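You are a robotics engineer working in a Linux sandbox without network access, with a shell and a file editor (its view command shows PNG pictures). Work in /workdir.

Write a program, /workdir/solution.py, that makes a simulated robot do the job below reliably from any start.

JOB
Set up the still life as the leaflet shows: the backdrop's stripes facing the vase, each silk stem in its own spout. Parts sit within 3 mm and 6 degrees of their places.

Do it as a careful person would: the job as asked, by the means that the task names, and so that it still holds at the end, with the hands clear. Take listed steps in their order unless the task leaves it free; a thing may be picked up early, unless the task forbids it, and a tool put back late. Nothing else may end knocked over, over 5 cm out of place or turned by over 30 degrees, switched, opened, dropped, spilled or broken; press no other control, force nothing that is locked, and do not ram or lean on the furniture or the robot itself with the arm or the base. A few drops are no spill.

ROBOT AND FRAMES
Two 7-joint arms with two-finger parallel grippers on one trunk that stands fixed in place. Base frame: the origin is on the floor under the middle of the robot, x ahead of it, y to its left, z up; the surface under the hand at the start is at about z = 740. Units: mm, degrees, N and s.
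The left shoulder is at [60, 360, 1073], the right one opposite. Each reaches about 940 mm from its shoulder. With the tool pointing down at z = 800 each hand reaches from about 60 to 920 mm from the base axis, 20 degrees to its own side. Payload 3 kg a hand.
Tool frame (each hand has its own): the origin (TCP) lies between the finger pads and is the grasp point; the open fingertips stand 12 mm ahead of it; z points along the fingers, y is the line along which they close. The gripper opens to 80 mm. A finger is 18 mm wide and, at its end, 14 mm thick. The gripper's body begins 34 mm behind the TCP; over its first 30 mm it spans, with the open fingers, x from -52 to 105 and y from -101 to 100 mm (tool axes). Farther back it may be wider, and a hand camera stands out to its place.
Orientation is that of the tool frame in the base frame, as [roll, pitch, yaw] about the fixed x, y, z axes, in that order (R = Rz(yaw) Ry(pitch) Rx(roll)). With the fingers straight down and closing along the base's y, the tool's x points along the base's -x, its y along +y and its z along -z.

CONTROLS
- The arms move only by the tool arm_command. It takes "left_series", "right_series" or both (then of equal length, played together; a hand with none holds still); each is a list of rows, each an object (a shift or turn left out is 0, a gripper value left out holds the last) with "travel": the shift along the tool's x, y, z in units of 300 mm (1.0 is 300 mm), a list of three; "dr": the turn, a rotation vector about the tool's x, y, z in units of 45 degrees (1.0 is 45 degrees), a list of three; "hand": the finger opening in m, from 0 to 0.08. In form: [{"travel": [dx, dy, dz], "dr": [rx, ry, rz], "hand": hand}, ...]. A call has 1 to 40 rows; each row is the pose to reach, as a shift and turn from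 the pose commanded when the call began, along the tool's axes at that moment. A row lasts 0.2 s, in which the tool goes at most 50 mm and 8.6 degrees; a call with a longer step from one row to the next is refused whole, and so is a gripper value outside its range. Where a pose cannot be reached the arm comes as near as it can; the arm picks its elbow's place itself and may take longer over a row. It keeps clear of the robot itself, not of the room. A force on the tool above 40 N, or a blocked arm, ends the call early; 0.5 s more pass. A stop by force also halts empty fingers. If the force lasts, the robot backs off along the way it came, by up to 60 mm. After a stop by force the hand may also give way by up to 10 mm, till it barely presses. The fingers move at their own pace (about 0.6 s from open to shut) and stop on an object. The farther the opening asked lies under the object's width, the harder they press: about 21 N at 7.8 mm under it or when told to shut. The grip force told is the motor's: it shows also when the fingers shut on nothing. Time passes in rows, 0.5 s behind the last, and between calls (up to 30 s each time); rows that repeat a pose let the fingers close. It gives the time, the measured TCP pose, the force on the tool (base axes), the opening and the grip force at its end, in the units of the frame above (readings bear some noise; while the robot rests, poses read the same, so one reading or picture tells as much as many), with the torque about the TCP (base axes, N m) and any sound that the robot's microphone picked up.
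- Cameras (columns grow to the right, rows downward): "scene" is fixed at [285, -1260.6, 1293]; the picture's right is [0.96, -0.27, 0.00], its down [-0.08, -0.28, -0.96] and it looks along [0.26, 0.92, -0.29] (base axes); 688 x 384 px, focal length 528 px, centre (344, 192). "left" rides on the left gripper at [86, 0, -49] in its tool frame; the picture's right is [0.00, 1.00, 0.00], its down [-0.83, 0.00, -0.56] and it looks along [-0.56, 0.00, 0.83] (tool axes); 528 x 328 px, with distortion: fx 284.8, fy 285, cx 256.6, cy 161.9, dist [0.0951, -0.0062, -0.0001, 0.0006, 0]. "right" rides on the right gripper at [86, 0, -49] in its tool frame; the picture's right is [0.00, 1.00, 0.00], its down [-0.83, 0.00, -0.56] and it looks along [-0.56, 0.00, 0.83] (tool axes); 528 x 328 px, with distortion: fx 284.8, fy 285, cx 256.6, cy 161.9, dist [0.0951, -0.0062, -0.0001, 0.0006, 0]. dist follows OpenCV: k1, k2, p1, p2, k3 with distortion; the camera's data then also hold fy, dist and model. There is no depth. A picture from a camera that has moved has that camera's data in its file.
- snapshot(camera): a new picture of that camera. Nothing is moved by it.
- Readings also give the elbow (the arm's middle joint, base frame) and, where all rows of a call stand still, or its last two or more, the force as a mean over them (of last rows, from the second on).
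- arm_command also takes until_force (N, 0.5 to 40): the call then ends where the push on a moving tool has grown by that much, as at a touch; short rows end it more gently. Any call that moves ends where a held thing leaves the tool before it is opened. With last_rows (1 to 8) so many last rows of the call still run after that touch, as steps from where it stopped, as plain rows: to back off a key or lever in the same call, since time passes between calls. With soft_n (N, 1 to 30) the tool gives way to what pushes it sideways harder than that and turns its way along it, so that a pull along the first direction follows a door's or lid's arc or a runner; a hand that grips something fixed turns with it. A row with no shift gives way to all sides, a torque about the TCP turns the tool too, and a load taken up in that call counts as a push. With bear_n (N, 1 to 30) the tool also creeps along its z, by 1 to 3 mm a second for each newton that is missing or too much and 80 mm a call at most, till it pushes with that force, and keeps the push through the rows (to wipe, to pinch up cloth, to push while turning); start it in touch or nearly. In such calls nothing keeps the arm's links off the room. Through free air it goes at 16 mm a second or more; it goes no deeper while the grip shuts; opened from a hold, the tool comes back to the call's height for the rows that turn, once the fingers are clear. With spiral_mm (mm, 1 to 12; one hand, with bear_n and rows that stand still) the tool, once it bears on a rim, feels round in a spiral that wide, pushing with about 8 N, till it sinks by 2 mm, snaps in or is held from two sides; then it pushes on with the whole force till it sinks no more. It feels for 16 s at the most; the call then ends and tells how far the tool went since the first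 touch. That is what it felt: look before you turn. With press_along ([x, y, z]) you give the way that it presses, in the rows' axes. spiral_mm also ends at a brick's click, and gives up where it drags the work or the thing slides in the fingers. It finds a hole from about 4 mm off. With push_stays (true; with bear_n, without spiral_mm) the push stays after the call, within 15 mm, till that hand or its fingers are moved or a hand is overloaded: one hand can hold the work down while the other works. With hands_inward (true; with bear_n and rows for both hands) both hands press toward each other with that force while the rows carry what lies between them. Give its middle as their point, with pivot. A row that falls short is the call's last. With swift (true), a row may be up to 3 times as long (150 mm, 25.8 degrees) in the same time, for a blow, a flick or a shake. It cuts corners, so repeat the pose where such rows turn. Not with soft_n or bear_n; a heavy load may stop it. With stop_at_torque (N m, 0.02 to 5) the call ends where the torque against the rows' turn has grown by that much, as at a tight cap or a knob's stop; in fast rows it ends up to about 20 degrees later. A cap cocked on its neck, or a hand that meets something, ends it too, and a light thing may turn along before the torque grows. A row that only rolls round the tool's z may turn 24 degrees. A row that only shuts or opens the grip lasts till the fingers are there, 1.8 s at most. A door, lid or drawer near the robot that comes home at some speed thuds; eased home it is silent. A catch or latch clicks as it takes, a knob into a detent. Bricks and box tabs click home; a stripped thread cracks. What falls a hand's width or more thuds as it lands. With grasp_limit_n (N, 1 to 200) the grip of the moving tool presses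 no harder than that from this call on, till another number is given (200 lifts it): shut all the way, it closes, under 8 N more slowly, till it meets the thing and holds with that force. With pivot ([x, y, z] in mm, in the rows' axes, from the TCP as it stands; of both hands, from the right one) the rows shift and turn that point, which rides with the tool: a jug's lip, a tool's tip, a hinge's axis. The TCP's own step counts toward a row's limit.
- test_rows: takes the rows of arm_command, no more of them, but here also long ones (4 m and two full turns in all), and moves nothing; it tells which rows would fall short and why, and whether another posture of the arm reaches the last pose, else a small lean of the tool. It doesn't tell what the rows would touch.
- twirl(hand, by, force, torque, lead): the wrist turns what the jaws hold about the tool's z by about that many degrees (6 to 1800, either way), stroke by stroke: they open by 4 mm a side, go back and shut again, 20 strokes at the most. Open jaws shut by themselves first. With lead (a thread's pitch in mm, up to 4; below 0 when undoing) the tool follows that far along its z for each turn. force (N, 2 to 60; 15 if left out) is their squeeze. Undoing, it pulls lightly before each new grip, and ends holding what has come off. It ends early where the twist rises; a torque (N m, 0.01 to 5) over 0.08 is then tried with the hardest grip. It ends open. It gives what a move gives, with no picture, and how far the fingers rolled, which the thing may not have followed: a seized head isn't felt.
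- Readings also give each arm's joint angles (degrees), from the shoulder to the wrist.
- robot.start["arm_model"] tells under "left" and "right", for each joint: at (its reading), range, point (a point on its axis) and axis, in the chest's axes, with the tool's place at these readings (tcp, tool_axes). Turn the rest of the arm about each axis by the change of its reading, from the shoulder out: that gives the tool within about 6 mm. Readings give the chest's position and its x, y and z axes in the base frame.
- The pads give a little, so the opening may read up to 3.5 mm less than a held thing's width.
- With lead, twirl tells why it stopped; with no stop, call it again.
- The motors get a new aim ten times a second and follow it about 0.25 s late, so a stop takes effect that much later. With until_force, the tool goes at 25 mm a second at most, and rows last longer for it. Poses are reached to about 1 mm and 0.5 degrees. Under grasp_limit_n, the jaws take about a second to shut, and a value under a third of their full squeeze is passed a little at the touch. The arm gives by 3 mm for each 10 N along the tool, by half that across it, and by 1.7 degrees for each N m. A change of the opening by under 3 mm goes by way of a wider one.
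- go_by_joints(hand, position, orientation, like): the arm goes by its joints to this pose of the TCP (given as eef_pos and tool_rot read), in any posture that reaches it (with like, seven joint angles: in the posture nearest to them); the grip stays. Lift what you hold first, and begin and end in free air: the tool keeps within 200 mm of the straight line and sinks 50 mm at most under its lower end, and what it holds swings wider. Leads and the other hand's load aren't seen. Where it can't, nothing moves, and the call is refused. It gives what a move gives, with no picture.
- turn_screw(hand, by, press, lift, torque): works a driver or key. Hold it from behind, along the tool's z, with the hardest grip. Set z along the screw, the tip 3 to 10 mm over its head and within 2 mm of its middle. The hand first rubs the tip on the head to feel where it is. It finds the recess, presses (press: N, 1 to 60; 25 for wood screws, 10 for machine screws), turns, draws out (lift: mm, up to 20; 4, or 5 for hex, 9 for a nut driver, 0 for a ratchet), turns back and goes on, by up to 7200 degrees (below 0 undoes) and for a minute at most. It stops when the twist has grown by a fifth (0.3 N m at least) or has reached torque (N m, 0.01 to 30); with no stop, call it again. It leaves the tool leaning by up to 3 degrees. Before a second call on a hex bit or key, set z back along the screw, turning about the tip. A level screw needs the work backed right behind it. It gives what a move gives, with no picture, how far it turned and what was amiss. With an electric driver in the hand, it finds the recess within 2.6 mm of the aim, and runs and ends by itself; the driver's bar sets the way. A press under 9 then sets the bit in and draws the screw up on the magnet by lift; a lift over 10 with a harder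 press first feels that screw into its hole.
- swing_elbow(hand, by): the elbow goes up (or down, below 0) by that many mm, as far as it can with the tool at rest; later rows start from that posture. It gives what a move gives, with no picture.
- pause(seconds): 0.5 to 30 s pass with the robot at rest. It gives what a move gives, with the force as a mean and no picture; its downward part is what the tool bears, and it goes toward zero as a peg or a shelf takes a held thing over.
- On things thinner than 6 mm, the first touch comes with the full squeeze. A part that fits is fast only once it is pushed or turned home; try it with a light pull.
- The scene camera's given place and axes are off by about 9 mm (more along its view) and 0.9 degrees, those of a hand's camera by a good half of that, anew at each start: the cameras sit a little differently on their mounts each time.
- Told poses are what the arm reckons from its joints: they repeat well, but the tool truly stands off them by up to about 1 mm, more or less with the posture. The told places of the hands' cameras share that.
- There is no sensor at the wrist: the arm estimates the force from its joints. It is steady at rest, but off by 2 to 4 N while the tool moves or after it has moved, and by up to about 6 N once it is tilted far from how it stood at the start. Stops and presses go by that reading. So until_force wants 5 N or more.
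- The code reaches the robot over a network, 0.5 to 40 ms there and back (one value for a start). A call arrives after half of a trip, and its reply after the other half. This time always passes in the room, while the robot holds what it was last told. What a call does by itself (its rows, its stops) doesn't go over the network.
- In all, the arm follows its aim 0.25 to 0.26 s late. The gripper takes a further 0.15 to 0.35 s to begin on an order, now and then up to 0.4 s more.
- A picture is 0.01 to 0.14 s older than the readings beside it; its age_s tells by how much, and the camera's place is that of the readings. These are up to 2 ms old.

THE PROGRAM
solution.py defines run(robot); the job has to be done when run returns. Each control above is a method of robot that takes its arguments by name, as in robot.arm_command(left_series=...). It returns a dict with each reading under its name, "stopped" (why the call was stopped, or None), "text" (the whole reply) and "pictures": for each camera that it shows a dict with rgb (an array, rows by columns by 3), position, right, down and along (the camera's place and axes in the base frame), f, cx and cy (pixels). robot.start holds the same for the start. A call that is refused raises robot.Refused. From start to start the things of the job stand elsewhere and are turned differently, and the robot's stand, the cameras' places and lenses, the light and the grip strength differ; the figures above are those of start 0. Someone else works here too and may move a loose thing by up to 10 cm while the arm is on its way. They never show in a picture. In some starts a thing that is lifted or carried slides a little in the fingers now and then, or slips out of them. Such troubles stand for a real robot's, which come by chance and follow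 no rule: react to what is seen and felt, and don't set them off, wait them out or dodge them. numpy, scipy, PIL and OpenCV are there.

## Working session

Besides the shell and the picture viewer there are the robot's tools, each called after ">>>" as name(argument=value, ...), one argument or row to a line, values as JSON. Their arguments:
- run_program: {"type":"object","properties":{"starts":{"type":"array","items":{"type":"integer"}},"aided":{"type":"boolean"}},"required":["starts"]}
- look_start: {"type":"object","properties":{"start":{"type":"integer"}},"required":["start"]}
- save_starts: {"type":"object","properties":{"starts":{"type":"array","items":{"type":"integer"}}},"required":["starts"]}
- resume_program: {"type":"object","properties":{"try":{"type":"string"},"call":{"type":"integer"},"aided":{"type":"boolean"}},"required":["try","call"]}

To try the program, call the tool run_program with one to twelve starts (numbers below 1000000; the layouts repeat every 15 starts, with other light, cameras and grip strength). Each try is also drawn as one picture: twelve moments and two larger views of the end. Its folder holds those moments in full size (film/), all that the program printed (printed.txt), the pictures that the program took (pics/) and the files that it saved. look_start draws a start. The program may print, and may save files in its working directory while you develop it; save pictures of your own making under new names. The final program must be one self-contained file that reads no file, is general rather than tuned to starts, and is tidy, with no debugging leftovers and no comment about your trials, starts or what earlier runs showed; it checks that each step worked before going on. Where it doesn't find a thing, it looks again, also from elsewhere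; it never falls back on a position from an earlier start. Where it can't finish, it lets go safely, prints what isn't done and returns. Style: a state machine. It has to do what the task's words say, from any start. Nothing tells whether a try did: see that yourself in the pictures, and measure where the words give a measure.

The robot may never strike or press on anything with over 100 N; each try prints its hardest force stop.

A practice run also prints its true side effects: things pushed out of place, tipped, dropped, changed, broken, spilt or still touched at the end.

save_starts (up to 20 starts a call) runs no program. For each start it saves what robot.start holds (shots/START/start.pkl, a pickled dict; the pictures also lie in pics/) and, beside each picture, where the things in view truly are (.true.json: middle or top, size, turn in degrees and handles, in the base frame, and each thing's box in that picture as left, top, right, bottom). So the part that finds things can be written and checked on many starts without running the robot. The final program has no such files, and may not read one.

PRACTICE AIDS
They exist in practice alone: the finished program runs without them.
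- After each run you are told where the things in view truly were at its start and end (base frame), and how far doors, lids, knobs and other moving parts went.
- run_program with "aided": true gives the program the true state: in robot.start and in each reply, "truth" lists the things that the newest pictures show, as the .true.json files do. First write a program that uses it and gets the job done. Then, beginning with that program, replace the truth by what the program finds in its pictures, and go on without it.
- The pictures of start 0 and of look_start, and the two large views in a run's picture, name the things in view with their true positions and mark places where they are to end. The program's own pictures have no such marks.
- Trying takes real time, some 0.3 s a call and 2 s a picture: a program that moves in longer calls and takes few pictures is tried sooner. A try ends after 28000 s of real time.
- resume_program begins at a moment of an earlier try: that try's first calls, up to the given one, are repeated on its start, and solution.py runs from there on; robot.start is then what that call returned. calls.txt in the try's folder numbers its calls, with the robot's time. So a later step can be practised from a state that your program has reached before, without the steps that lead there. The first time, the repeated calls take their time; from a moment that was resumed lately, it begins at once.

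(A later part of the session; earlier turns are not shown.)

>>> run_program(
  starts=[294,309,324,339,282,297,312,287,284,285,286,288],
  aided=true,
)

```text
start 294: the program ran to its end; ended at 741 s after 498 calls; force stops 0; side effects: none; picture: runs/033_start294/film.png
truly, at the start (base frame, mm): striped backdrop middle [705.0, 265.0, 877.0], turned 0.0 degrees; flat vase middle [624.0, -122.0, 796.0], turned 84.0 degrees; five spout lid middle [723.0, -298.0, 776.0], turned 142.0 degrees; silk fern middle [765.0, 150.0, 835.0], turned -90.0 degrees; silk daisy middle [555.0, -52.0, 762.0], turned -67.0 degrees; silk rose middle [887.0, 81.0, 758.0], turned 166.0 degrees; silk poppy middle [576.0, 57.0, 762.0], turned 7.0 degrees; silk leaf sprig middle [644.0, 150.0, 834.0], turned -90.0 degrees
truly, at the end (base frame, mm): striped backdrop middle [794.0, -86.0, 893.0], turned -87.0 degrees; flat vase middle [708.0, -92.0, 812.0], turned 93.0 degrees; five spout lid middle [708.0, -92.0, 871.0], turned 93.0 degrees; silk fern middle [729.0, 136.0, 835.0], turned -42.0 degrees; silk daisy middle [529.0, -76.0, 762.0], turned -66.0 degrees; silk rose middle [889.0, 78.0, 752.0], turned 162.0 degrees; silk poppy middle [545.0, 34.0, 762.0], turned 10.0 degrees; silk leaf sprig middle [609.0, 130.0, 834.0], turned -88.0 degrees
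grasp: the backdrop does not come along: stopped in row 6 (left hand): the held thing left the tool; the commanded pose is now the measured one
the backdrop is not where it should be
the fern is not where it should be
the fern is not where it should be
no way is found to take the rose
no way is found to take the rose
no way is found to take the rose
no way is found to take the rose
no way is found to take the rose
no way is found to take the rose
no way is found to take the rose
no way is found to take the rose
no way is found to take the rose
no way is found to take the rose
no way is found to take the rose
Not in place: rose, daisy, poppy, sprig, fern
stage [754.12 -74.23 768.01] calls 498 real 831

start 309: the program ran to its end; ended at 313 s after 215 calls; force stops 0; side effects: none; picture: runs/033_start309/film.png
truly, at the start (base frame, mm): striped backdrop middle [705.0, 265.0, 877.0], turned 0.0 degrees; flat vase middle [624.0, -122.0, 796.0], turned 84.0 degrees; five spout lid middle [723.0, -298.0, 776.0], turned 142.0 degrees; silk fern middle [765.0, 150.0, 835.0], turned -90.0 degrees; silk daisy middle [555.0, -52.0, 762.0], turned -67.0 degrees; silk rose middle [887.0, 82.0, 758.0], turned 166.0 degrees; silk poppy middle [576.0, 57.0, 762.0], turned 7.0 degrees; silk leaf sprig middle [644.0, 150.0, 834.0], turned -90.0 degrees
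truly, at the end (base frame, mm): striped backdrop middle [818.0, -75.0, 893.0], turned -90.0 degrees; flat vase middle [624.0, -122.0, 796.0], turned 84.0 degrees; five spout lid middle [723.0, -298.0, 776.0], turned 142.0 degrees; silk fern middle [765.0, 150.0, 835.0], turned -90.0 degrees; silk daisy middle [555.0, -52.0, 762.0], turned -67.0 degrees; silk rose middle [887.0, 82.0, 758.0], turned 166.0 degrees; silk poppy middle [576.0, 57.0, 762.0], turned 7.0 degrees
no way is found to take the backdrop
no way is found to take the backdrop
no way is found to take the backdrop
no way is found to take the backdrop
no way is found to take the backdrop
no way is found to take the backdrop
no way is found to take the backdrop
no way is found to take the backdrop
no way is found to take the backdrop
no way is found to take the backdrop
no way is found to take the backdrop
no way is found to take the backdrop
no way is found to take the backdrop
Not in place: backdrop, vase, lid, rose, daisy, poppy, sprig, fern
stage [754.75 -74.37 768.02] calls 215 real 371

start 324: the program ran to its end; ended at 1817 s after 1186 calls; force stops 0; side effects: none; picture: runs/033_start324/film.png
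truly, at the start (base frame, mm): striped backdrop middle [705.0, 265.0, 877.0], turned 0.0 degrees; flat vase middle [624.0, -122.0, 796.0], turned 84.0 degrees; five spout lid middle [723.0, -298.0, 776.0], turned 142.0 degrees; silk fern middle [765.0, 150.0, 835.0], turned -90.0 degrees; silk daisy middle [555.0, -52.0, 762.0], turned -67.0 degrees; silk rose middle [887.0, 82.0, 758.0], turned 166.0 degrees; silk poppy middle [576.0, 57.0, 762.0], turned 7.0 degrees; silk leaf sprig middle [644.0, 150.0, 834.0], turned -90.0 degrees; still life board middle [705.0, -75.0, 766.0], turned -90.0 degrees; still life stage middle [755.0, -75.0, 771.0], turned -90.0 degrees
truly, at the end (base frame, mm): striped backdrop middle [813.0, -75.0, 893.0], turned -90.0 degrees; flat vase middle [733.0, -74.0, 812.0], turned 90.0 degrees; five spout lid middle [733.0, -74.0, 871.0], turned 89.0 degrees; silk fern middle [800.0, 56.0, 789.0], turned -165.0 degrees; silk daisy middle [734.0, -33.0, 935.0], turned -168.0 degrees; silk rose middle [729.0, -75.0, 934.0], turned 45.0 degrees; silk poppy middle [731.0, -117.0, 938.0], turned -23.0 degrees; silk leaf sprig middle [731.0, -150.0, 926.0], turned -83.0 degrees
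the fern is not where it should be
align: the fern is not to be made out in the hand
align: the fern is not to be made out in the hand
align: the fern is not to be made out in the hand
align: the fern is not to be made out in the hand
align: the fern is not to be made out in the hand
align: the fern is not to be made out in the hand
align: the lid is not to be seen at its place
align: the fern is not to be made out in the hand
align: the fern is not to be made out in the hand
align: the fern is not to be made out in the hand
align: the fern is not to be made out in the hand
align: the fern is not to be made out in the hand
align: the fern is not to be made out in the hand
align: the fern is not to be made out in the hand
align: the fern is not to be made out in the hand
align: the fern is not to be made out in the hand
align: the fern is not to be made out in the hand
align: the left arm was stopped on its way: stopped (right hand): the held thing left the tool; the commanded pose is now the measured one
the fern is not where it should be
no way is found to take the fern
Not in place: fern
stage [754.45 -73.59 768.01] calls 1186 real 2148

start 339: the program ran to its end; ended at 386 s after 254 calls; force stops 0; side effects: none; picture: runs/033_start339/film.png
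truly, at the start (base frame, mm): striped backdrop middle [705.0, 265.0, 877.0], turned 0.0 degrees; flat vase middle [624.0, -122.0, 796.0], turned 84.0 degrees; five spout lid middle [723.0, -298.0, 776.0], turned 142.0 degrees; silk fern middle [765.0, 150.0, 835.0], turned -90.0 degrees; silk daisy middle [555.0, -52.0, 762.0], turned -67.0 degrees; silk rose middle [887.0, 82.0, 758.0], turned 166.0 degrees; silk poppy middle [576.0, 57.0, 762.0], turned 7.0 degrees; silk leaf sprig middle [644.0, 150.0, 834.0], turned -90.0 degrees; still life board middle [705.0, -75.0, 766.0], turned -90.0 degrees; still life stage middle [755.0, -75.0, 771.0], turned -90.0 degrees
truly, at the end (base frame, mm): striped backdrop middle [818.0, -75.0, 893.0], turned -90.0 degrees; flat vase middle [624.0, -122.0, 796.0], turned 84.0 degrees; five spout lid middle [723.0, -298.0, 776.0], turned 142.0 degrees; silk fern middle [765.0, 150.0, 835.0], turned -90.0 degrees; silk daisy middle [555.0, -52.0, 762.0], turned -67.0 degrees; silk rose middle [887.0, 82.0, 758.0], turned 166.0 degrees; silk poppy middle [576.0, 57.0, 762.0], turned 7.0 degrees; silk leaf sprig middle [644.0, 150.0, 834.0], turned -90.0 degrees
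carry: the left arm was stopped on its way: stopped (left hand): the held thing left the tool; the commanded pose is now the measured one
the backdrop is not where it should be
no way is found to take the backdrop
no way is found to take the backdrop
no way is found to take the backdrop
no way is found to take the backdrop
no way is found to take the backdrop
no way is found to take the backdrop
no way is found to take the backdrop
no way is found to take the backdrop
no way is found to take the backdrop
no way is found to take the backdrop
no way is found to take the backdrop
no way is found to take the backdrop
Not in place: backdrop, vase, lid, rose, daisy, poppy, sprig, fern
stage [755.43 -75.11 768.  ] calls 254 real 423

start 282: the program ran to its end; ended at 1027 s after 664 calls; force stops 0; side effects: none; picture: runs/033_start282/film.png
truly, at the start (base frame, mm): striped backdrop middle [705.0, 364.0, 877.0], turned 0.0 degrees; flat vase middle [725.0, -300.0, 796.0], turned 95.0 degrees; five spout lid middle [623.0, 14.0, 776.0], turned 71.0 degrees; silk fern middle [765.0, 250.0, 835.0], turned -90.0 degrees; silk daisy middle [831.0, 284.0, 759.0], turned 77.0 degrees; silk rose middle [576.0, 149.0, 759.0], turned 168.0 degrees; silk poppy middle [691.0, 400.0, 815.0], turned 36.0 degrees; silk leaf sprig middle [644.0, 250.0, 834.0], turned -90.0 degrees; still life board middle [705.0, 25.0, 766.0], turned -90.0 degrees; still life stage middle [755.0, 25.0, 771.0], turned -90.0 degrees
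truly, at the end (base frame, mm): striped backdrop middle [813.0, 26.0, 893.0], turned -90.0 degrees; flat vase middle [732.0, 25.0, 812.0], turned 91.0 degrees; five spout lid middle [732.0, 25.0, 871.0], turned 92.0 degrees; silk fern middle [730.0, 102.0, 928.0], turned -84.0 degrees; silk daisy middle [731.0, 66.0, 936.0], turned 144.0 degrees; silk rose middle [728.0, 27.0, 934.0], turned 7.0 degrees; silk poppy middle [733.0, -16.0, 938.0], turned -98.0 degrees; silk leaf sprig middle [735.0, -51.0, 927.0], turned -91.0 degrees
the poppy is not where it should be
The still life is set up.
stage [754.09  24.69 768.  ] calls 664 real 1178

start 297: the program ran to its end; ended at 1067 s after 692 calls; force stops 0; side effects: none; picture: runs/033_start297/film.png
truly, at the start (base frame, mm): striped backdrop middle [705.0, 364.0, 877.0], turned 0.0 degrees; flat vase middle [725.0, -300.0, 796.0], turned 95.0 degrees; five spout lid middle [623.0, 14.0, 776.0], turned 71.0 degrees; silk fern middle [765.0, 250.0, 835.0], turned -90.0 degrees; silk daisy middle [831.0, 283.0, 759.0], turned 77.0 degrees; silk rose middle [576.0, 149.0, 759.0], turned 168.0 degrees; silk poppy middle [692.0, 400.0, 815.0], turned 36.0 degrees; silk leaf sprig middle [644.0, 250.0, 834.0], turned -90.0 degrees; still life board middle [705.0, 25.0, 766.0], turned -90.0 degrees
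truly, at the end (base frame, mm): striped backdrop middle [811.0, 24.0, 893.0], turned -90.0 degrees; flat vase middle [733.0, 26.0, 812.0], turned 91.0 degrees; five spout lid middle [733.0, 26.0, 871.0], turned 92.0 degrees; silk fern middle [731.0, 103.0, 928.0], turned -86.0 degrees; silk daisy middle [732.0, 67.0, 936.0], turned 134.0 degrees; silk rose middle [729.0, 28.0, 934.0], turned -9.0 degrees; silk poppy middle [735.0, -16.0, 938.0], turned 134.0 degrees; silk leaf sprig middle [735.0, -50.0, 926.0], turned -93.0 degrees
The still life is set up.
stage [754.23  25.16 768.01] calls 692 real 1258

start 312: the program ran to its end; ended at 1340 s after 888 calls; force stops 0; side effects: none; picture: runs/033_start312/film.png
truly, at the start (base frame, mm): striped backdrop middle [705.0, 364.0, 877.0], turned 0.0 degrees; flat vase middle [725.0, -300.0, 796.0], turned 95.0 degrees; five spout lid middle [623.0, 14.0, 776.0], turned 71.0 degrees; silk fern middle [765.0, 250.0, 835.0], turned -90.0 degrees; silk daisy middle [831.0, 283.0, 759.0], turned 77.0 degrees; silk rose middle [576.0, 149.0, 759.0], turned 168.0 degrees; silk poppy middle [692.0, 400.0, 815.0], turned 36.0 degrees; silk leaf sprig middle [644.0, 250.0, 834.0], turned -90.0 degrees; still life stage middle [755.0, 25.0, 771.0], turned -90.0 degrees; still life board middle [705.0, 25.0, 766.0], turned -90.0 degrees
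truly, at the end (base frame, mm): striped backdrop middle [813.0, 25.0, 893.0], turned -90.0 degrees; flat vase middle [734.0, 25.0, 812.0], turned 91.0 degrees; five spout lid middle [735.0, 25.0, 871.0], turned 91.0 degrees; silk fern middle [733.0, 102.0, 928.0], turned -89.0 degrees; silk daisy middle [734.0, 66.0, 935.0], turned 105.0 degrees; silk rose middle [731.0, 22.0, 934.0], turned -6.0 degrees; silk poppy middle [736.0, -17.0, 938.0], turned 133.0 degrees; silk leaf sprig middle [736.0, -51.0, 926.0], turned -93.0 degrees
align: the daisy is not to be made out in the hand
align: the daisy is not to be made out in the hand
align: the daisy is not to be made out in the hand
align: the daisy is not to be made out in the hand
align: the daisy is not to be made out in the hand
align: the daisy is not to be made out in the hand
align: the daisy is not to be made out in the hand
align: the daisy is not to be made out in the hand
align: the daisy is not to be made out in the hand
insert: the poppy does not go in
The still life is set up.
stage [755.56  24.67 768.01] calls 888 real 1595

start 287: the program ran to its end; ended at 995 s after 654 calls; force stops 0; side effects: none; picture: runs/033_start287/film.png
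truly, at the start (base frame, mm): striped backdrop middle [705.0, 365.0, 877.0], turned 0.0 degrees; flat vase middle [769.0, -263.0, 796.0], turned 178.0 degrees; five spout lid middle [544.0, -181.0, 776.0], turned -120.0 degrees; silk fern middle [765.0, 250.0, 835.0], turned -90.0 degrees; silk daisy middle [569.0, 177.0, 759.0], turned -36.0 degrees; silk rose middle [587.0, 3.0, 765.0], turned -141.0 degrees; silk poppy middle [587.0, 74.0, 758.0], turned -179.0 degrees; silk leaf sprig middle [644.0, 250.0, 834.0], turned -90.0 degrees
truly, at the end (base frame, mm): striped backdrop middle [812.0, 24.0, 893.0], turned -90.0 degrees; flat vase middle [733.0, 25.0, 812.0], turned 89.0 degrees; five spout lid middle [733.0, 25.0, 871.0], turned 89.0 degrees; silk fern middle [734.0, 102.0, 928.0], turned -88.0 degrees; silk daisy middle [734.0, 66.0, 936.0], turned 166.0 degrees; silk rose middle [736.0, 25.0, 934.0], turned -3.0 degrees; silk poppy middle [732.0, -18.0, 937.0], turned -2.0 degrees; silk leaf sprig middle [732.0, -51.0, 927.0], turned -91.0 degrees
The still life is set up.
stage [755.    24.12 768.02] calls 654 real 1185

start 284: the program ran to its end; ended at 939 s after 618 calls; force stops 0; side effects: none; picture: runs/033_start284/film.png
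truly, at the start (base frame, mm): striped backdrop middle [605.0, 365.0, 877.0], turned 0.0 degrees; flat vase middle [676.0, -193.0, 796.0], turned 69.0 degrees; five spout lid middle [515.0, -106.0, 776.0], turned -46.0 degrees; silk fern middle [665.0, 250.0, 835.0], turned -90.0 degrees; silk daisy middle [528.0, 12.0, 765.0], turned 2.0 degrees; silk rose middle [801.0, 108.0, 752.0], turned 179.0 degrees; silk poppy middle [536.0, 117.0, 764.0], turned 106.0 degrees; silk leaf sprig middle [544.0, 250.0, 834.0], turned -90.0 degrees; still life stage middle [655.0, 25.0, 771.0], turned -90.0 degrees; still life board middle [605.0, 25.0, 766.0], turned -90.0 degrees
truly, at the end (base frame, mm): striped backdrop middle [713.0, 26.0, 893.0], turned -90.0 degrees; flat vase middle [633.0, 27.0, 812.0], turned 90.0 degrees; five spout lid middle [633.0, 26.0, 871.0], turned 89.0 degrees; silk fern middle [634.0, 103.0, 928.0], turned -86.0 degrees; silk daisy middle [633.0, 67.0, 935.0], turned 88.0 degrees; silk rose middle [632.0, 29.0, 934.0], turned 139.0 degrees; silk poppy middle [632.0, -17.0, 937.0], turned 4.0 degrees; silk leaf sprig middle [632.0, -50.0, 927.0], turned -93.0 degrees
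the rose is not where it should be
align: the daisy does not come in line
The still life is set up.
stage [654.62  25.69 768.06] calls 618 real 1121

start 285: the program ran to its end; ended at 879 s after 588 calls; force stops 0; side effects: none; picture: runs/033_start285/film.png
truly, at the start (base frame, mm): striped backdrop middle [605.0, 315.0, 877.0], turned 0.0 degrees; flat vase middle [483.0, -76.0, 796.0], turned 134.0 degrees; five spout lid middle [530.0, -335.0, 776.0], turned -21.0 degrees; silk fern middle [665.0, 200.0, 835.0], turned -90.0 degrees; silk daisy middle [433.0, 67.0, 754.0], turned 86.0 degrees; silk rose middle [448.0, 132.0, 759.0], turned 4.0 degrees; silk poppy middle [823.0, 125.0, 753.0], turned 149.0 degrees; silk leaf sprig middle [544.0, 200.0, 834.0], turned -90.0 degrees; still life board middle [605.0, -25.0, 766.0], turned -90.0 degrees
truly, at the end (base frame, mm): striped backdrop middle [713.0, -24.0, 893.0], turned -90.0 degrees; flat vase middle [634.0, -26.0, 812.0], turned 90.0 degrees; five spout lid middle [634.0, -26.0, 871.0], turned 90.0 degrees; silk fern middle [635.0, 51.0, 928.0], turned -94.0 degrees; silk daisy middle [634.0, 15.0, 935.0], turned 101.0 degrees; silk rose middle [633.0, -23.0, 934.0], turned 2.0 degrees; silk poppy middle [634.0, -68.0, 938.0], turned 132.0 degrees; silk leaf sprig middle [633.0, -102.0, 927.0], turned -94.0 degrees
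The still life is set up.
stage [654.51 -25.37 768.03] calls 588 real 1040

start 286: the program ran to its end; ended at 1076 s after 722 calls; force stops 0; side effects: none; picture: runs/033_start286/film.png
truly, at the start (base frame, mm): striped backdrop middle [605.0, 265.0, 877.0], turned 0.0 degrees; flat vase middle [675.0, -320.0, 796.0], turned 78.0 degrees; five spout lid middle [463.0, -157.0, 776.0], turned -140.0 degrees; silk fern middle [665.0, 150.0, 835.0], turned -90.0 degrees; silk daisy middle [452.0, 44.0, 761.0], turned -65.0 degrees; silk rose middle [474.0, 87.0, 759.0], turned 101.0 degrees; silk poppy middle [606.0, -89.0, 778.0], turned -12.0 degrees; silk leaf sprig middle [544.0, 150.0, 834.0], turned -90.0 degrees; still life stage middle [655.0, -75.0, 771.0], turned -90.0 degrees; still life board middle [605.0, -75.0, 766.0], turned -90.0 degrees; flower leaflet middle [969.0, -334.0, 873.0], turned -92.0 degrees
truly, at the end (base frame, mm): striped backdrop middle [713.0, -75.0, 893.0], turned -90.0 degrees; flat vase middle [633.0, -76.0, 812.0], turned 89.0 degrees; five spout lid middle [633.0, -76.0, 871.0], turned -91.0 degrees; silk fern middle [634.0, 1.0, 928.0], turned -88.0 degrees; silk daisy middle [633.0, -35.0, 936.0], turned 134.0 degrees; silk rose middle [629.0, -74.0, 934.0], turned -4.0 degrees; silk poppy middle [632.0, -119.0, 937.0], turned -12.0 degrees; silk leaf sprig middle [632.0, -152.0, 927.0], turned -89.0 degrees
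examine: the right arm was stopped on its way: stopped (right hand): the held thing left the tool; the commanded pose is now the measured one
the daisy is not where it should be
the daisy has turned in the fingers
the daisy is not where it should be
The still life is set up.
stage [654.9  -74.69 768.02] calls 722 real 1273

start 288: the program ran to its end; ended at 1135 s after 770 calls; force stops 0; side effects: none; picture: runs/033_start288/film.png
truly, at the start (base frame, mm): striped backdrop middle [605.0, 365.0, 877.0], turned 0.0 degrees; flat vase middle [651.0, -301.0, 796.0], turned 97.0 degrees; five spout lid middle [488.0, -308.0, 776.0], turned -138.0 degrees; silk fern middle [665.0, 250.0, 835.0], turned -90.0 degrees; silk daisy middle [432.0, 173.0, 754.0], turned 110.0 degrees; silk rose middle [783.0, 209.0, 757.0], turned -31.0 degrees; silk poppy middle [610.0, 288.0, 766.0], turned -63.0 degrees; silk leaf sprig middle [544.0, 250.0, 834.0], turned -90.0 degrees; still life stage middle [655.0, 25.0, 771.0], turned -90.0 degrees; still life board middle [605.0, 25.0, 766.0], turned -90.0 degrees; flower leaflet middle [912.0, -243.0, 873.0], turned -91.0 degrees
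truly, at the end (base frame, mm): striped backdrop middle [713.0, 26.0, 893.0], turned -90.0 degrees; flat vase middle [633.0, 26.0, 812.0], turned 90.0 degrees; five spout lid middle [634.0, 26.0, 871.0], turned 90.0 degrees; silk fern middle [634.0, 103.0, 928.0], turned -86.0 degrees; silk daisy middle [633.0, 67.0, 935.0], turned 105.0 degrees; silk rose middle [638.0, 29.0, 934.0], turned 165.0 degrees; silk poppy middle [634.0, -17.0, 937.0], turned -7.0 degrees; silk leaf sprig middle [634.0, -50.0, 927.0], turned -91.0 degrees
the vase is not where it should be
grasp: the poppy does not come along: stopped in row 3 (left hand): the held thing left the tool; the commanded pose is now the measured one
The still life is set up.
stage [655.    24.28 767.98] calls 770 real 1334
```

```bash
cd /workdir/dev; cat > lq <<'E'
#!/bin/bash
# lq RUN from-pattern lines [width]: without fits, views
awk -v p="$2" '$0~p{f=1} f' /workdir/runs/*$1/debug.txt | grep -v 'fit#\| view \|gouache' | sed 's/  */ /g; s/\[ /[/g; s/ \]/]/g; s/stopped in row/STOP row/; s/ t[0-9]* r[0-9]* cpu[0-9]*//' | head -$3 | cut -c1-${4:-130}
E
chmod +x lq; ./lq 033_start309 'inspect_part' 75
```

```text
inspect_part #66 backdrop left seat c172 o22 hold[0. 90. 234.] z[0. -0.57 -0.82]
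fetch #73 backdrop left seat c173 o22 hold[0. 90. 234.] z[0. -0.57 -0.82]
 . #74 cmd left rows5 op21.6 F[0.5, 0.4, 0.8] 
grasp #77 
 . #78 cmd left rows6 op21.6 F[0.7, 0.1, 1.0] 
 . #79 cmd left rows9 op21.6 F[0.0, -0.4, -0.7] 
 . #80 cmd left rows5 op2.9 F[0.1, -1.3, 0.1] 
 . #81 cmd left rows6 op2.9 F[-0.6, -0.8, -1.3] 
examine #81 
carry #81 backdrop left seat c173 o22 hold[-0.2 90. 234.1] z[0. -0.57 -0.82]
 . #82 swing left to [50. 254. 203.] err2 extra+0.1 op2.9 
 . #83 swing left to [57. 139. 242.] err0 extra+0.1 op2.9 
 . #84 swing left to [58. 2. 199.] err1 extra+0.1 op2.9 
align #84 
 . #93 cmd left rows13 op2.9 F[2.0, -0.1, 0.5] 
 . #96 cmd left rows4 op2.9 F[2.6, 0.3, -0.5] 
insert #98 backdrop left seat c173 o22 hold[1. 89.7 235.3] z[-0.01 -0.58 -0.81]
 . #99 cmd left rows11 op2.9 F[1.5, 0.1, 0.4] 
 . #100 cmd left rows6 op2.9 F[1.8, 0.1, -0.5] 
 . #101 cmd left rows8 op2.9 F[0.0, 0.6, 0.4] 
 . #102 cmd left rows7 op2.9 F[0.4, 0.5, 0.6] 
 . #103 cmd left rows9 op2.9 F[1.1, 1.0, 2.1] 
leave #103 
 . #105 cmd left rows3 op2.9 F[1.1, 0.7, 1.9] T[58.2 -0.6 125.] yaw-90 B[58.1 0.8 124.2] yaw-90 
 . #107 cmd left rows5 op5.6 F[0.7, 0.1, 2.3] T[58.2 -0.6 125.] yaw-90 B[58.1 0.8 124.1] yaw-90 
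 . #109 cmd left rows5 op9.3 F[0.6, 0.3, 2.3] T[60.2 -0.6 125.] yaw-90 B[58.1 0.8 124.1] yaw-90 
 . #111 cmd left rows5 op22.2 F[0.9, 0.3, 2.3] T[63.2 -0.6 125.] yaw-90 B[58.1 0.8 124.1] yaw-90 
 . #113 cmd left rows5 op22.2 F[0.7, 0.1, 1.5] T[63.2 -0.6 125.] yaw-90 B[59.1 30.1 164.8] yaw-90 
check #113 
choose #136 
 . place backdrop [56.6 0.3 -0.7] z[0.05 0. 1.] y[-0. 1. -0.] [6.6 3.]
 . true striped backdrop [63.2 -0.6 125.] -90.0 3
reconsider #136 
!! no way is found to take the backdrop
choose #142 
 . place backdrop [56.4 -1.1 0.5] z[0.05 0. 1.] y[-0. 1. -0.] [6. 2.8]
 . true striped backdrop [63.2 -0.6 125.] -90.0 3
reconsider #142 
!! no way is found to take the backdrop
choose #148 
 . place backdrop [54.9 -0.4 0.6] z[0.05 0. 1.] y[-0. 1. -0.] [6.8 3.1]
 . true striped backdrop [63.2 -0.6 125.] -90.0 3
reconsider #148 
!! no way is found to take the backdrop
choose #154 
reconsider #154 
!! no way is found to take the backdrop
choose #160 
 . place backdrop [55. 0.3 -0.] z[0.06 0. 1.] y[0.01 1. -0.] [7. 3.2]
 . true striped backdrop [63.2 -0.6 125.] -90.0 3
reconsider #160 
!! no way is found to take the backdrop
choose #166 
 . place backdrop [56.2 -0.9 0.6] z[0.05 0. 1.] y[-0. 1. -0.] [6.2 2.9]
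 . true striped backdrop [63.2 -0.6 125.] -90.0 3
reconsider #166 
!! no way is found to take the backdrop
choose #172 
reconsider #172 
!! no way is found to take the backdrop
choose #178 
 . place backdrop [55.4 0. 0.2] z[0.05 0. 1.] y[-0. 1. -0.] [6.4 2.9]
 . true striped backdrop [63.2 -0.6 125.] -90.0 3
reconsider #178 
!! no way is found to take the backdrop
choose #184 
 . place backdrop [56.5 -0.7 0.2] z[0.05 0. 1.] y[-0.01 1. -0.] [6.2 2.9]
 . true striped backdrop [63.2 -0.6 125.] -90.0 3
reconsider #184 
!! no way is found to take the backdrop
choose #190 
 . place backdrop [54.9 -0.4 0.2] z[0.06 0. 1.] y[-0. 1. -0.] [7.4 3.4]
 . true striped backdrop [63.2 -0.6 125.] -90.0 3
reconsider #190 
!! no way is found to take the backdrop
```

```bash
cd /workdir/dev; grep -n 'MOVED\|^!!\|^carry\|^grasp' /workdir/runs/033_start294/debug.txt | sed 's/  */ /g; s/\[ /[/g' | head -32 | cut -c1-140
```

```text
49:grasp #78 t126 r147 cpu16 
54:!! grasp: the backdrop does not come along: stopped in row 6 (left hand): the held thing left the tool; the commanded pose is now the mea
58:!! the backdrop is not where it should be
82:grasp #124 t191 r207 cpu19 
88:carry #128 t199 r216 cpu19 backdrop left seat c203 o22 hold[0. 90.5 233.8] z[-0. -0.57 -0.82]
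136:grasp #176 t263 r305 cpu25 
142:carry #180 t275 r317 cpu25 vase right seat c62 o12 hold[0.4 -1. 83.9] z[-0. -0. -1.]
182:grasp #223 t334 r386 cpu32 
188:carry #227 t342 r393 cpu32 lid right seat c61 o21 hold[0.2 -45.8 41.7] z[0.35 0.22 -0.91]
228:grasp #272 t407 r468 cpu39 
234:carry #280 t415 r479 cpu39 fern left ASIDE c116 o11 hold[-1. -2.8 65.4] z[0.31 0.86 -0.41]
241: . MOVED striped backdrop [56.9 -0.8 125. ] -90.0 -> [39.9 -11.8 125. ] -87.0 3
242: . MOVED flat vase [-22.1 -1.8 44. ] 90.0 -> [-46.1 -16.8 44. ] 93.0 0
243: . MOVED five spout lid [-22.1 -2.8 103. ] 90.0 -> [-46.1 -16.8 103. ] 93.0 0
244: . MOVED silk daisy [-199.1 22.2 -6. ] -67.0 -> [-224.1 -0.8 -6. ] -65.0 79
245: . MOVED silk rose [132.9 155.2 -10. ] 166.0 -> [134.9 152.2 -16. ] 162.0 82
246: . MOVED silk poppy [-178.1 131.2 -6. ] 7.0 -> [-208.1 109.2 -6. ] 10.0 81
247: . MOVED silk leaf sprig [-110.1 224.2 66. ] -90.0 -> [-145.1 205.2 66. ] -88.0 1
248: . MOVED still life board [-49.1 -0.8 -2. ] -90.0 -> [-73.1 -16.8 -2. ] -87.0 0
249: . MOVED still life stage [0.9 -0.8 3. ] -90.0 -> [-23.1 -14.8 3. ] -87.0 0
251: . MOVED silk poppy [-208.1 109.2 -6. ] 10.0 -> [-209.1 108.2 -6. ] 10.0 81
252: . MOVED still life board [-73.1 -16.8 -2. ] -87.0 -> [-74.1 -17.8 -2. ] -87.0 0
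256:!! the fern is not where it should be
280:grasp #332 t491 r564 cpu45 
286:carry #340 t499 r577 cpu45 fern left ASIDE c93 o11 hold[-1.4 -3.1 64.9] z[0.32 0.86 -0.41]
292: . MOVED silk leaf sprig [-145.1 205.2 66. ] -88.0 -> [-146.1 204.2 66. ] -88.0 1
297:!! the fern is not where it should be
333: . MOVED silk fern [-24.1 210.2 67. ] -48.0 -> [-26.1 208.2 67. ] -43.0 2
334: . MOVED silk daisy [-224.1 -0.8 -6. ] -65.0 -> [-225.1 -1.8 -6. ] -66.0 79
336: . MOVED silk fern [-26.1 208.2 67. ] -43.0 -> [-25.1 209.2 67. ] -40.0 1
337: . MOVED silk fern [-25.1 209.2 67. ] -40.0 -> [-24.1 210.2 67. ] -40.0 0
346:!! no way is found to take the rose
```

```bash
cd /workdir/dev; sed -n '220,262p;280,298p' /workdir/runs/033_start294/debug.txt | grep -v 'MOVED\| rod ' | sed 's/  */ /g; s/\[ /[/g' | cut -c1-150; sed -n 49,57p /workdir/runs/033_start294/debug.txt | cut -c1-140
```

```text
inspect_part #260 t387 r450 cpu38 fern left ASIDE c127 o11 hold[-1.9 -7.1 59.3] z[0.24 0.88 -0.41]
 . view 65 left az-100 el20 eye [33. 392. 111.]
 . view 66 left az-50 el20 eye [-103. 350. 115.]
 . fit#55 fern_seated v[65, 66] sh0.65 met[93, 136] d[0.7 1.1 -0.5] r[1. 0.6 0.2] [12. 224.1 -11.7] z[0. -0.02 1. ] y[-0.02 1. 0.02]
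fetch #267 t399 r462 cpu39 fern left ASIDE c116 o11 hold[-0.9 -2.6 65.2] z[0.31 0.86 -0.41]
 . #268 cmd left rows5 op11.4 F[-1.0, 0.1, 0.6] 
 . view 67 left az-109 el59 eye [34. 268. 167.]
 . fit#56 fern_seated v[65, 66, 67] sh0.55 met[96, 127, 68] d[-0.9 0.9 0.2] r[0.6 0.7 -0.1] [13. 223.2 -11.5] z[-0.01 -0.01 1. ] y[0.02 -1. -0.01]
grasp #272 t407 r468 cpu39 
 . #274 cmd left rows4 op11.4 F[-0.7, -1.8, 0.6] T[10.9 224.2 67. ] yaw-90 B[20.4 253. 81.9] yaw-89 
 . #276 cmd left rows10 op11.4 F[-2.2, -0.8, -0.1] T[10.9 224.2 67. ] yaw-90 B[10.5 222.6 67.7] yaw-89 
 . #278 cmd left rows5 op3.9 F[-2.9, -0.9, 0.0] T[10.9 224.2 67. ] yaw-89 B[10.4 222.6 67.7] yaw-89 
 . #280 cmd left rows6 op3.9 F[-1.2, -0.4, 1.0] T[10.9 223.2 122. ] yaw-89 B[10.5 221.1 122.8] yaw-89 
examine #280 t415 r479 cpu39 
carry #280 t415 r479 cpu39 fern left ASIDE c116 o11 hold[-1. -2.8 65.4] z[0.31 0.86 -0.41]
lay_down #280 t415 r479 cpu39 
 . #281 cmd left rows14 op3.9 F[-1.8, -1.3, -0.8] stopped in row 7 (left hand): TOUCH 
 . #282 cmd left rows1 op3.9 F[-1.7, -1.7, -0.9] 
leave_aside #282 t418 r482 cpu39 
 . #283 cmd left rows5 op10.8 F[-2.2, -2.4, -1.1] 
 . #284 cmd left rows6 op10.8 F[-1.9, -2.2, -1.6] 
 . view 68 left az-75 el60 eye [-70. 275. 179.]
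 . view 69 left az125 el75 eye [-12. 149. 199.]
 . fit#57 fern v[68, 69] sh0.01 met[1, 5] d[-0.1 0.7 0.6] r[0.2 -0.6 0.1] [12.2 222.1 22.5] z[-0.85 -0.52 -0.01] y[-0.52 0.86 -0. ]
 . fit#58 fern v[68, 69] sh0.02 met[1, 8] d[0.7 1.5 0.3] r[1. 0.3 -0.2] [11.1 223.2 23.2] z[-0.85 -0.53 -0.01] y[-0.53 0.85 0. ]
!! the fern is not where it should be
search #292 t435 r504 cpu40 
choose #292 t435 r504 cpu40 
search #292 t435 r504 cpu40 
 . view 70 left az-10 el61 eye [-151. 355. 343.]
 . view 71 left az-75 el75 eye [-109. 475. 379.]
 . view 72 left az15 el63 eye [-208. 227. 347.]
grasp #332 t491 r564 cpu45 
 . #334 cmd left rows4 op10.8 F[-0.9, -1.8, -1.7] T[-25.1 210.2 67. ] yaw-91 B[-14.4 237.5 89.4] yaw-90 
 . #336 cmd left rows10 op10.8 F[0.0, -1.4, -0.8] T[-24.1 209.2 67. ] yaw-54 B[-25.2 207.9 74.5] yaw-90 
 . #338 cmd left rows5 op3.9 F[2.4, -2.5, -0.3] T[-25.1 209.2 67. ] yaw-53 B[-24.8 208. 74.3] yaw-90 
 . #340 cmd left rows6 op3.9 F[-0.7, -1.1, -1.1] T[-25.1 206.2 123. ] yaw-53 B[-25.5 204.9 129.8] yaw-90 
examine #340 t499 r577 cpu45 
carry #340 t499 r577 cpu45 fern left ASIDE c93 o11 hold[-1.4 -3.1 64.9] z[0.32 0.86 -0.41]
lay_down #340 t499 r577 cpu45 
 . #341 cmd left rows14 op3.9 F[1.2, -1.7, 1.8] 
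leave_aside #341 t502 r581 cpu45 
 . #342 cmd left rows5 op10.8 F[-0.7, -1.5, -0.6] 
 . #343 cmd left rows6 op10.8 F[-0.8, -1.0, 0.0] 
 . view 82 left az6 el88 eye [-28. 167. 175.]
 . view 83 left az0 el40 eye [-169. 166. 107.]
 . fit#64 fern v[82, 83] sh0.02 met[2, 6] d[-0.7 0.7 -0.3] r[-0.7 -1.2 0.2] [-24.5 209.1 -6.4] z[-0.06 -1. -0.02] y[-1. 0.06 -0. ]
 . fit#65 fern v[82, 83] sh0.02 met[1, 7] d[-0.2 0.1 0.2] r[0.1 -0.2 -0.2] [-24.6 208.9 -6.6] z[-0.06 -1. -0.03] y[-1. 0.06 -0. ]
!! the fern is not where it should be
search #353 t519 r601 cpu46 
grasp #78 t126 r147 cpu16 
  . #79 cmd left rows6 op21.9 F[-2.5, 0.4, 2.1]   
  . #80 cmd left rows9 op21.9 F[-1.7, -0.9, 1.0]   
  . #81 cmd left rows5 op2.7 F[-1.0, -0.4, 1.4]   
  . #82 cmd left rows6 op0.0 F[-1.5, -0.3, -0.3]  stopped in row 6 (left hand): the held thing left the tool 
!! grasp: the backdrop does not come along: stopped in row 6 (left hand): the held thing left the tool; the commanded pose is now the measur
recover #82 t134 r155 cpu16 
  . #83 cmd left rows5 op21.9 F[-1.6, -0.3, 0.0]   
  . #84 cmd left rows1 op21.9 F[-1.6, -0.4, 0.0]   
```

```bash
cd /workdir/dev; f=/workdir/runs/033_start312/debug.txt; n=$(grep -n 'not to be made out' $f | head -1 | cut -d: -f1); sed -n "$((n-22)),$((n+12))p" $f | grep -v ' rod \|swing' | sed 's/  */ /g; s/\[ /[/g' | cut -c1-160; f=/workdir/runs/033_start324/debug.txt; n=$(grep -n 'not to be made out' $f | head -1 | cut -d: -f1); sed -n "$((n-30)),$((n+1))p" $f | grep -v ' rod \|swing' | sed 's/  */ /g; s/\[ /[/g' | cut -c1-160
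```

```text
 . fit#89 daisy v[94, 95, 96] sh1.00 met[135, 131, 116] d[-0.3 0. 0.5] r[0. 0. 0.] [-169.4 -130.9 -12.4] z[0.03 0.99 0.14] y[-0.99 0.04 -0.1 ]
grasp #411 t620 r697 cpu55 
 . #412 cmd right rows4 op10.5 F[0.3, -0.8, -0.1] 
 . #413 cmd right rows9 op10.5 F[0.9, -1.3, 0.5] 
 . #414 cmd right rows5 op3.8 F[0.3, -1.7, 0.0] 
 . #415 cmd right rows6 op3.8 F[0.2, -0.5, -1.9] 
examine #415 t627 r705 cpu55 
 . view 97 right az3 el-25 eye [-214. 62. 171.]
 . fit#90 daisy v[97] sh1.00 met[53] d[-2. 0.8 2.1] r[0.1 -0.9 -0. ] [-150.6 52.4 173. ] z[-0.02 0.31 0.95] y[0.1 0.95 -0.3 ]
 . fit#91 daisy v[97] sh1.00 met[52] d[-0.6 0. 0. ] r[-0. -0.3 -0. ] [-151.3 52.5 173. ] z[-0.02 0.31 0.95] y[0.1 0.95 -0.3 ]
carry #421 t635 r716 cpu55 daisy right seat c111 o11 hold[-0.9 -0.5 71.2] z[0.98 0. -0.19]
align #422 t637 r718 cpu55 
 . view 98 left az-70 el10 eye [-120. 303. 190.]
 . view 99 right az2 el-24 eye [-83. 42. 153.]
 . fit#92 lid v[98, 99] sh0.90 met[127, 0] d[-0.5 0.1 0. ] r[-0. -0. 0.3] [-20.9 0.1 80.5] z[0. 0. 1.] y[-0.02 1. -0. ]
 . fit#93 daisy v[98] sh0.48 met[24] d[0.2 0.1 0. ] r[-1.5 2.9 0. ] [-20.2 32.9 153.7] z[0.05 0.33 0.94] y[0.09 0.94 -0.33]
 . fit#94 daisy v[98] sh0.50 met[25] d[0. -0.1 -0.8] r[0.1 0.1 0. ] [-20.2 32.8 153.8] z[0.05 0.33 0.94] y[0.09 0.94 -0.33]
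!! align: the daisy is not to be made out in the hand
recover #427 t642 r728 cpu57 
examine #427 t642 r728 cpu57 
 . view 100 right az3 el-24 eye [-212. 60. 173.]
 . fit#95 daisy v[100] sh1.00 met[47] d[-2.1 -0.3 1.9] r[-0.1 -0.2 -0. ] [-150.9 51.6 175.6] z[-0. 0.31 0.95] y[0.09 0.95 -0.31]
 . fit#96 daisy v[100] sh1.00 met[48] d[-0.5 0. 0. ] r[-0. 0.2 -0. ] [-151.3 51.6 175.6] z[0. 0.31 0.95] y[0.09 0.95 -0.31]
carry #431 t648 r734 cpu57 daisy right seat c111 o11 hold[1.6 -0.3 69.3] z[0.98 0. -0.19]
align #432 t650 r736 cpu57 
 . view 101 left az-80 el22 eye [-67. 299. 250.]
 . view 102 right az3 el-24 eye [-81. 41. 151.]
 . fit#97 lid v[101, 102] sh0.71 met[90, 0] d[-0.2 0. 0. ] r[-0. -0. -0.1] [-21.1 0.1 80.5] z[0. 0. 1.] y[-0.01 1. -0. ]
 . place fern [-22.6 24.3 100.1] z[0.02 0.65 0.76] y[0.09 0.75 -0.65] [2.7 7.2]
 . true silk fern [-20.5 75.6 160. ] 84.0 40
inspect_part #666 t1008 r1260 cpu77 fern right seat c80 o11 hold[-2.9 0. 60.6] z[0.98 0. -0.21]
 . view 151 right az0 el20 eye [-206. 67. 208.]
 . view 152 right az50 el40 eye [-153. -95. 311.]
 . fit#166 fern_seated v[151, 152] sh0.65 met[148, 123] d[-0.7 0.8 0.9] r[0.2 0.4 0.2] [-23.3 25.6 100.3] z[0.03 0.65 0.76] y[0.09 0.76 -0.65]
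fetch #674 t1021 r1274 cpu78 fern right seat c79 o11 hold[-2.9 0. 60.6] z[0.98 0. -0.21]
 . #675 cmd right rows5 op11.2 F[0.2, 0.4, 0.1] 
 . view 153 right az10 el-19 eye [-143. 29. 89.]
 . fit#167 fern_seated v[151, 152, 153] sh0.66 met[151, 125, 65] d[0.2 0.9 0.1] r[0.3 -0.1 0.2] [-23. 26.3 99.9] z[0.03 0.64 0.77] y[0.09 0.76 -0.64]
grasp #679 t1029 r1281 cpu79 
 . #681 cmd right rows4 op11.2 F[0.0, 4.2, 3.6] T[-20.5 75.6 160. ] yaw84 B[-55. 85.1 164.4] yaw-97 
 . #683 cmd right rows9 op11.2 F[-0.5, 4.1, 3.6] T[-20.5 75.6 160. ] yaw84 B[-21.6 78.1 159.8] yaw-96 
 . MOVED silk daisy [-20.5 39.6 168. ] -167.0 -> [-20.5 40.6 167. ] -167.0 22
 . MOVED silk leaf sprig [-22.5 -78.4 158. ] -85.0 -> [-22.5 -77.4 159. ] -84.0 40
 . #685 cmd right rows5 op3.6 F[-0.3, 3.9, 4.8] T[-20.5 76.6 160. ] yaw84 B[-21.6 78.1 160.1] yaw-96 
 . MOVED five spout lid [-22.5 -1.4 103. ] 90.0 -> [-21.5 -0.4 103. ] 89.0 0
 . MOVED silk rose [-25.5 -3.4 166. ] 45.0 -> [-25.5 -0.4 166. ] 45.0 3
 . MOVED silk leaf sprig [-22.5 -77.4 159. ] -84.0 -> [-23.5 -76.4 158. ] -83.0 40
 . #687 cmd right rows6 op3.6 F[0.6, 3.9, 3.8] T[-19.5 111.6 201. ] yaw84 B[-19.5 113.2 201.5] yaw-97 
examine #687 t1037 r1292 cpu79 
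carry #687 t1037 r1292 cpu79 fern right seat c79 o11 hold[-3.2 0.3 60.8] z[0.98 0. -0.2 ]
align #688 t1038 r1293 cpu79 
 . view 154 left az-80 el11 eye [-71. 334. 189.]
 . view 155 right az14 el-18 eye [-93. 47. 130.]
 . fit#168 lid v[154, 155] sh0.66 met[80, 0] d[0.3 0.2 0. ] r[-0. -0. -0.6] [-21.9 -1.3 80.5] z[0. 0. 1.] y[0.01 1. -0. ]
 . fit#169 fern v[154] sh0.56 met[34] d[1. -0.9 0.7] r[-0.8 -0.1 0.1] [-21.7 60.1 146.5] z[-0. 0.6 0.8] y[-0. 0.8 -0.6]
 . fit#170 fern v[154] sh0.58 met[34] d[0.5 -1.9 2.1] r[0.6 0.1 -0.4] [-21.2 57.4 146. ] z[0. 0.59 0.8 ] y[0. 0.8 -0.59]
!! align: the fern is not to be made out in the hand
recover #693 t1043 r1304 cpu81 
```

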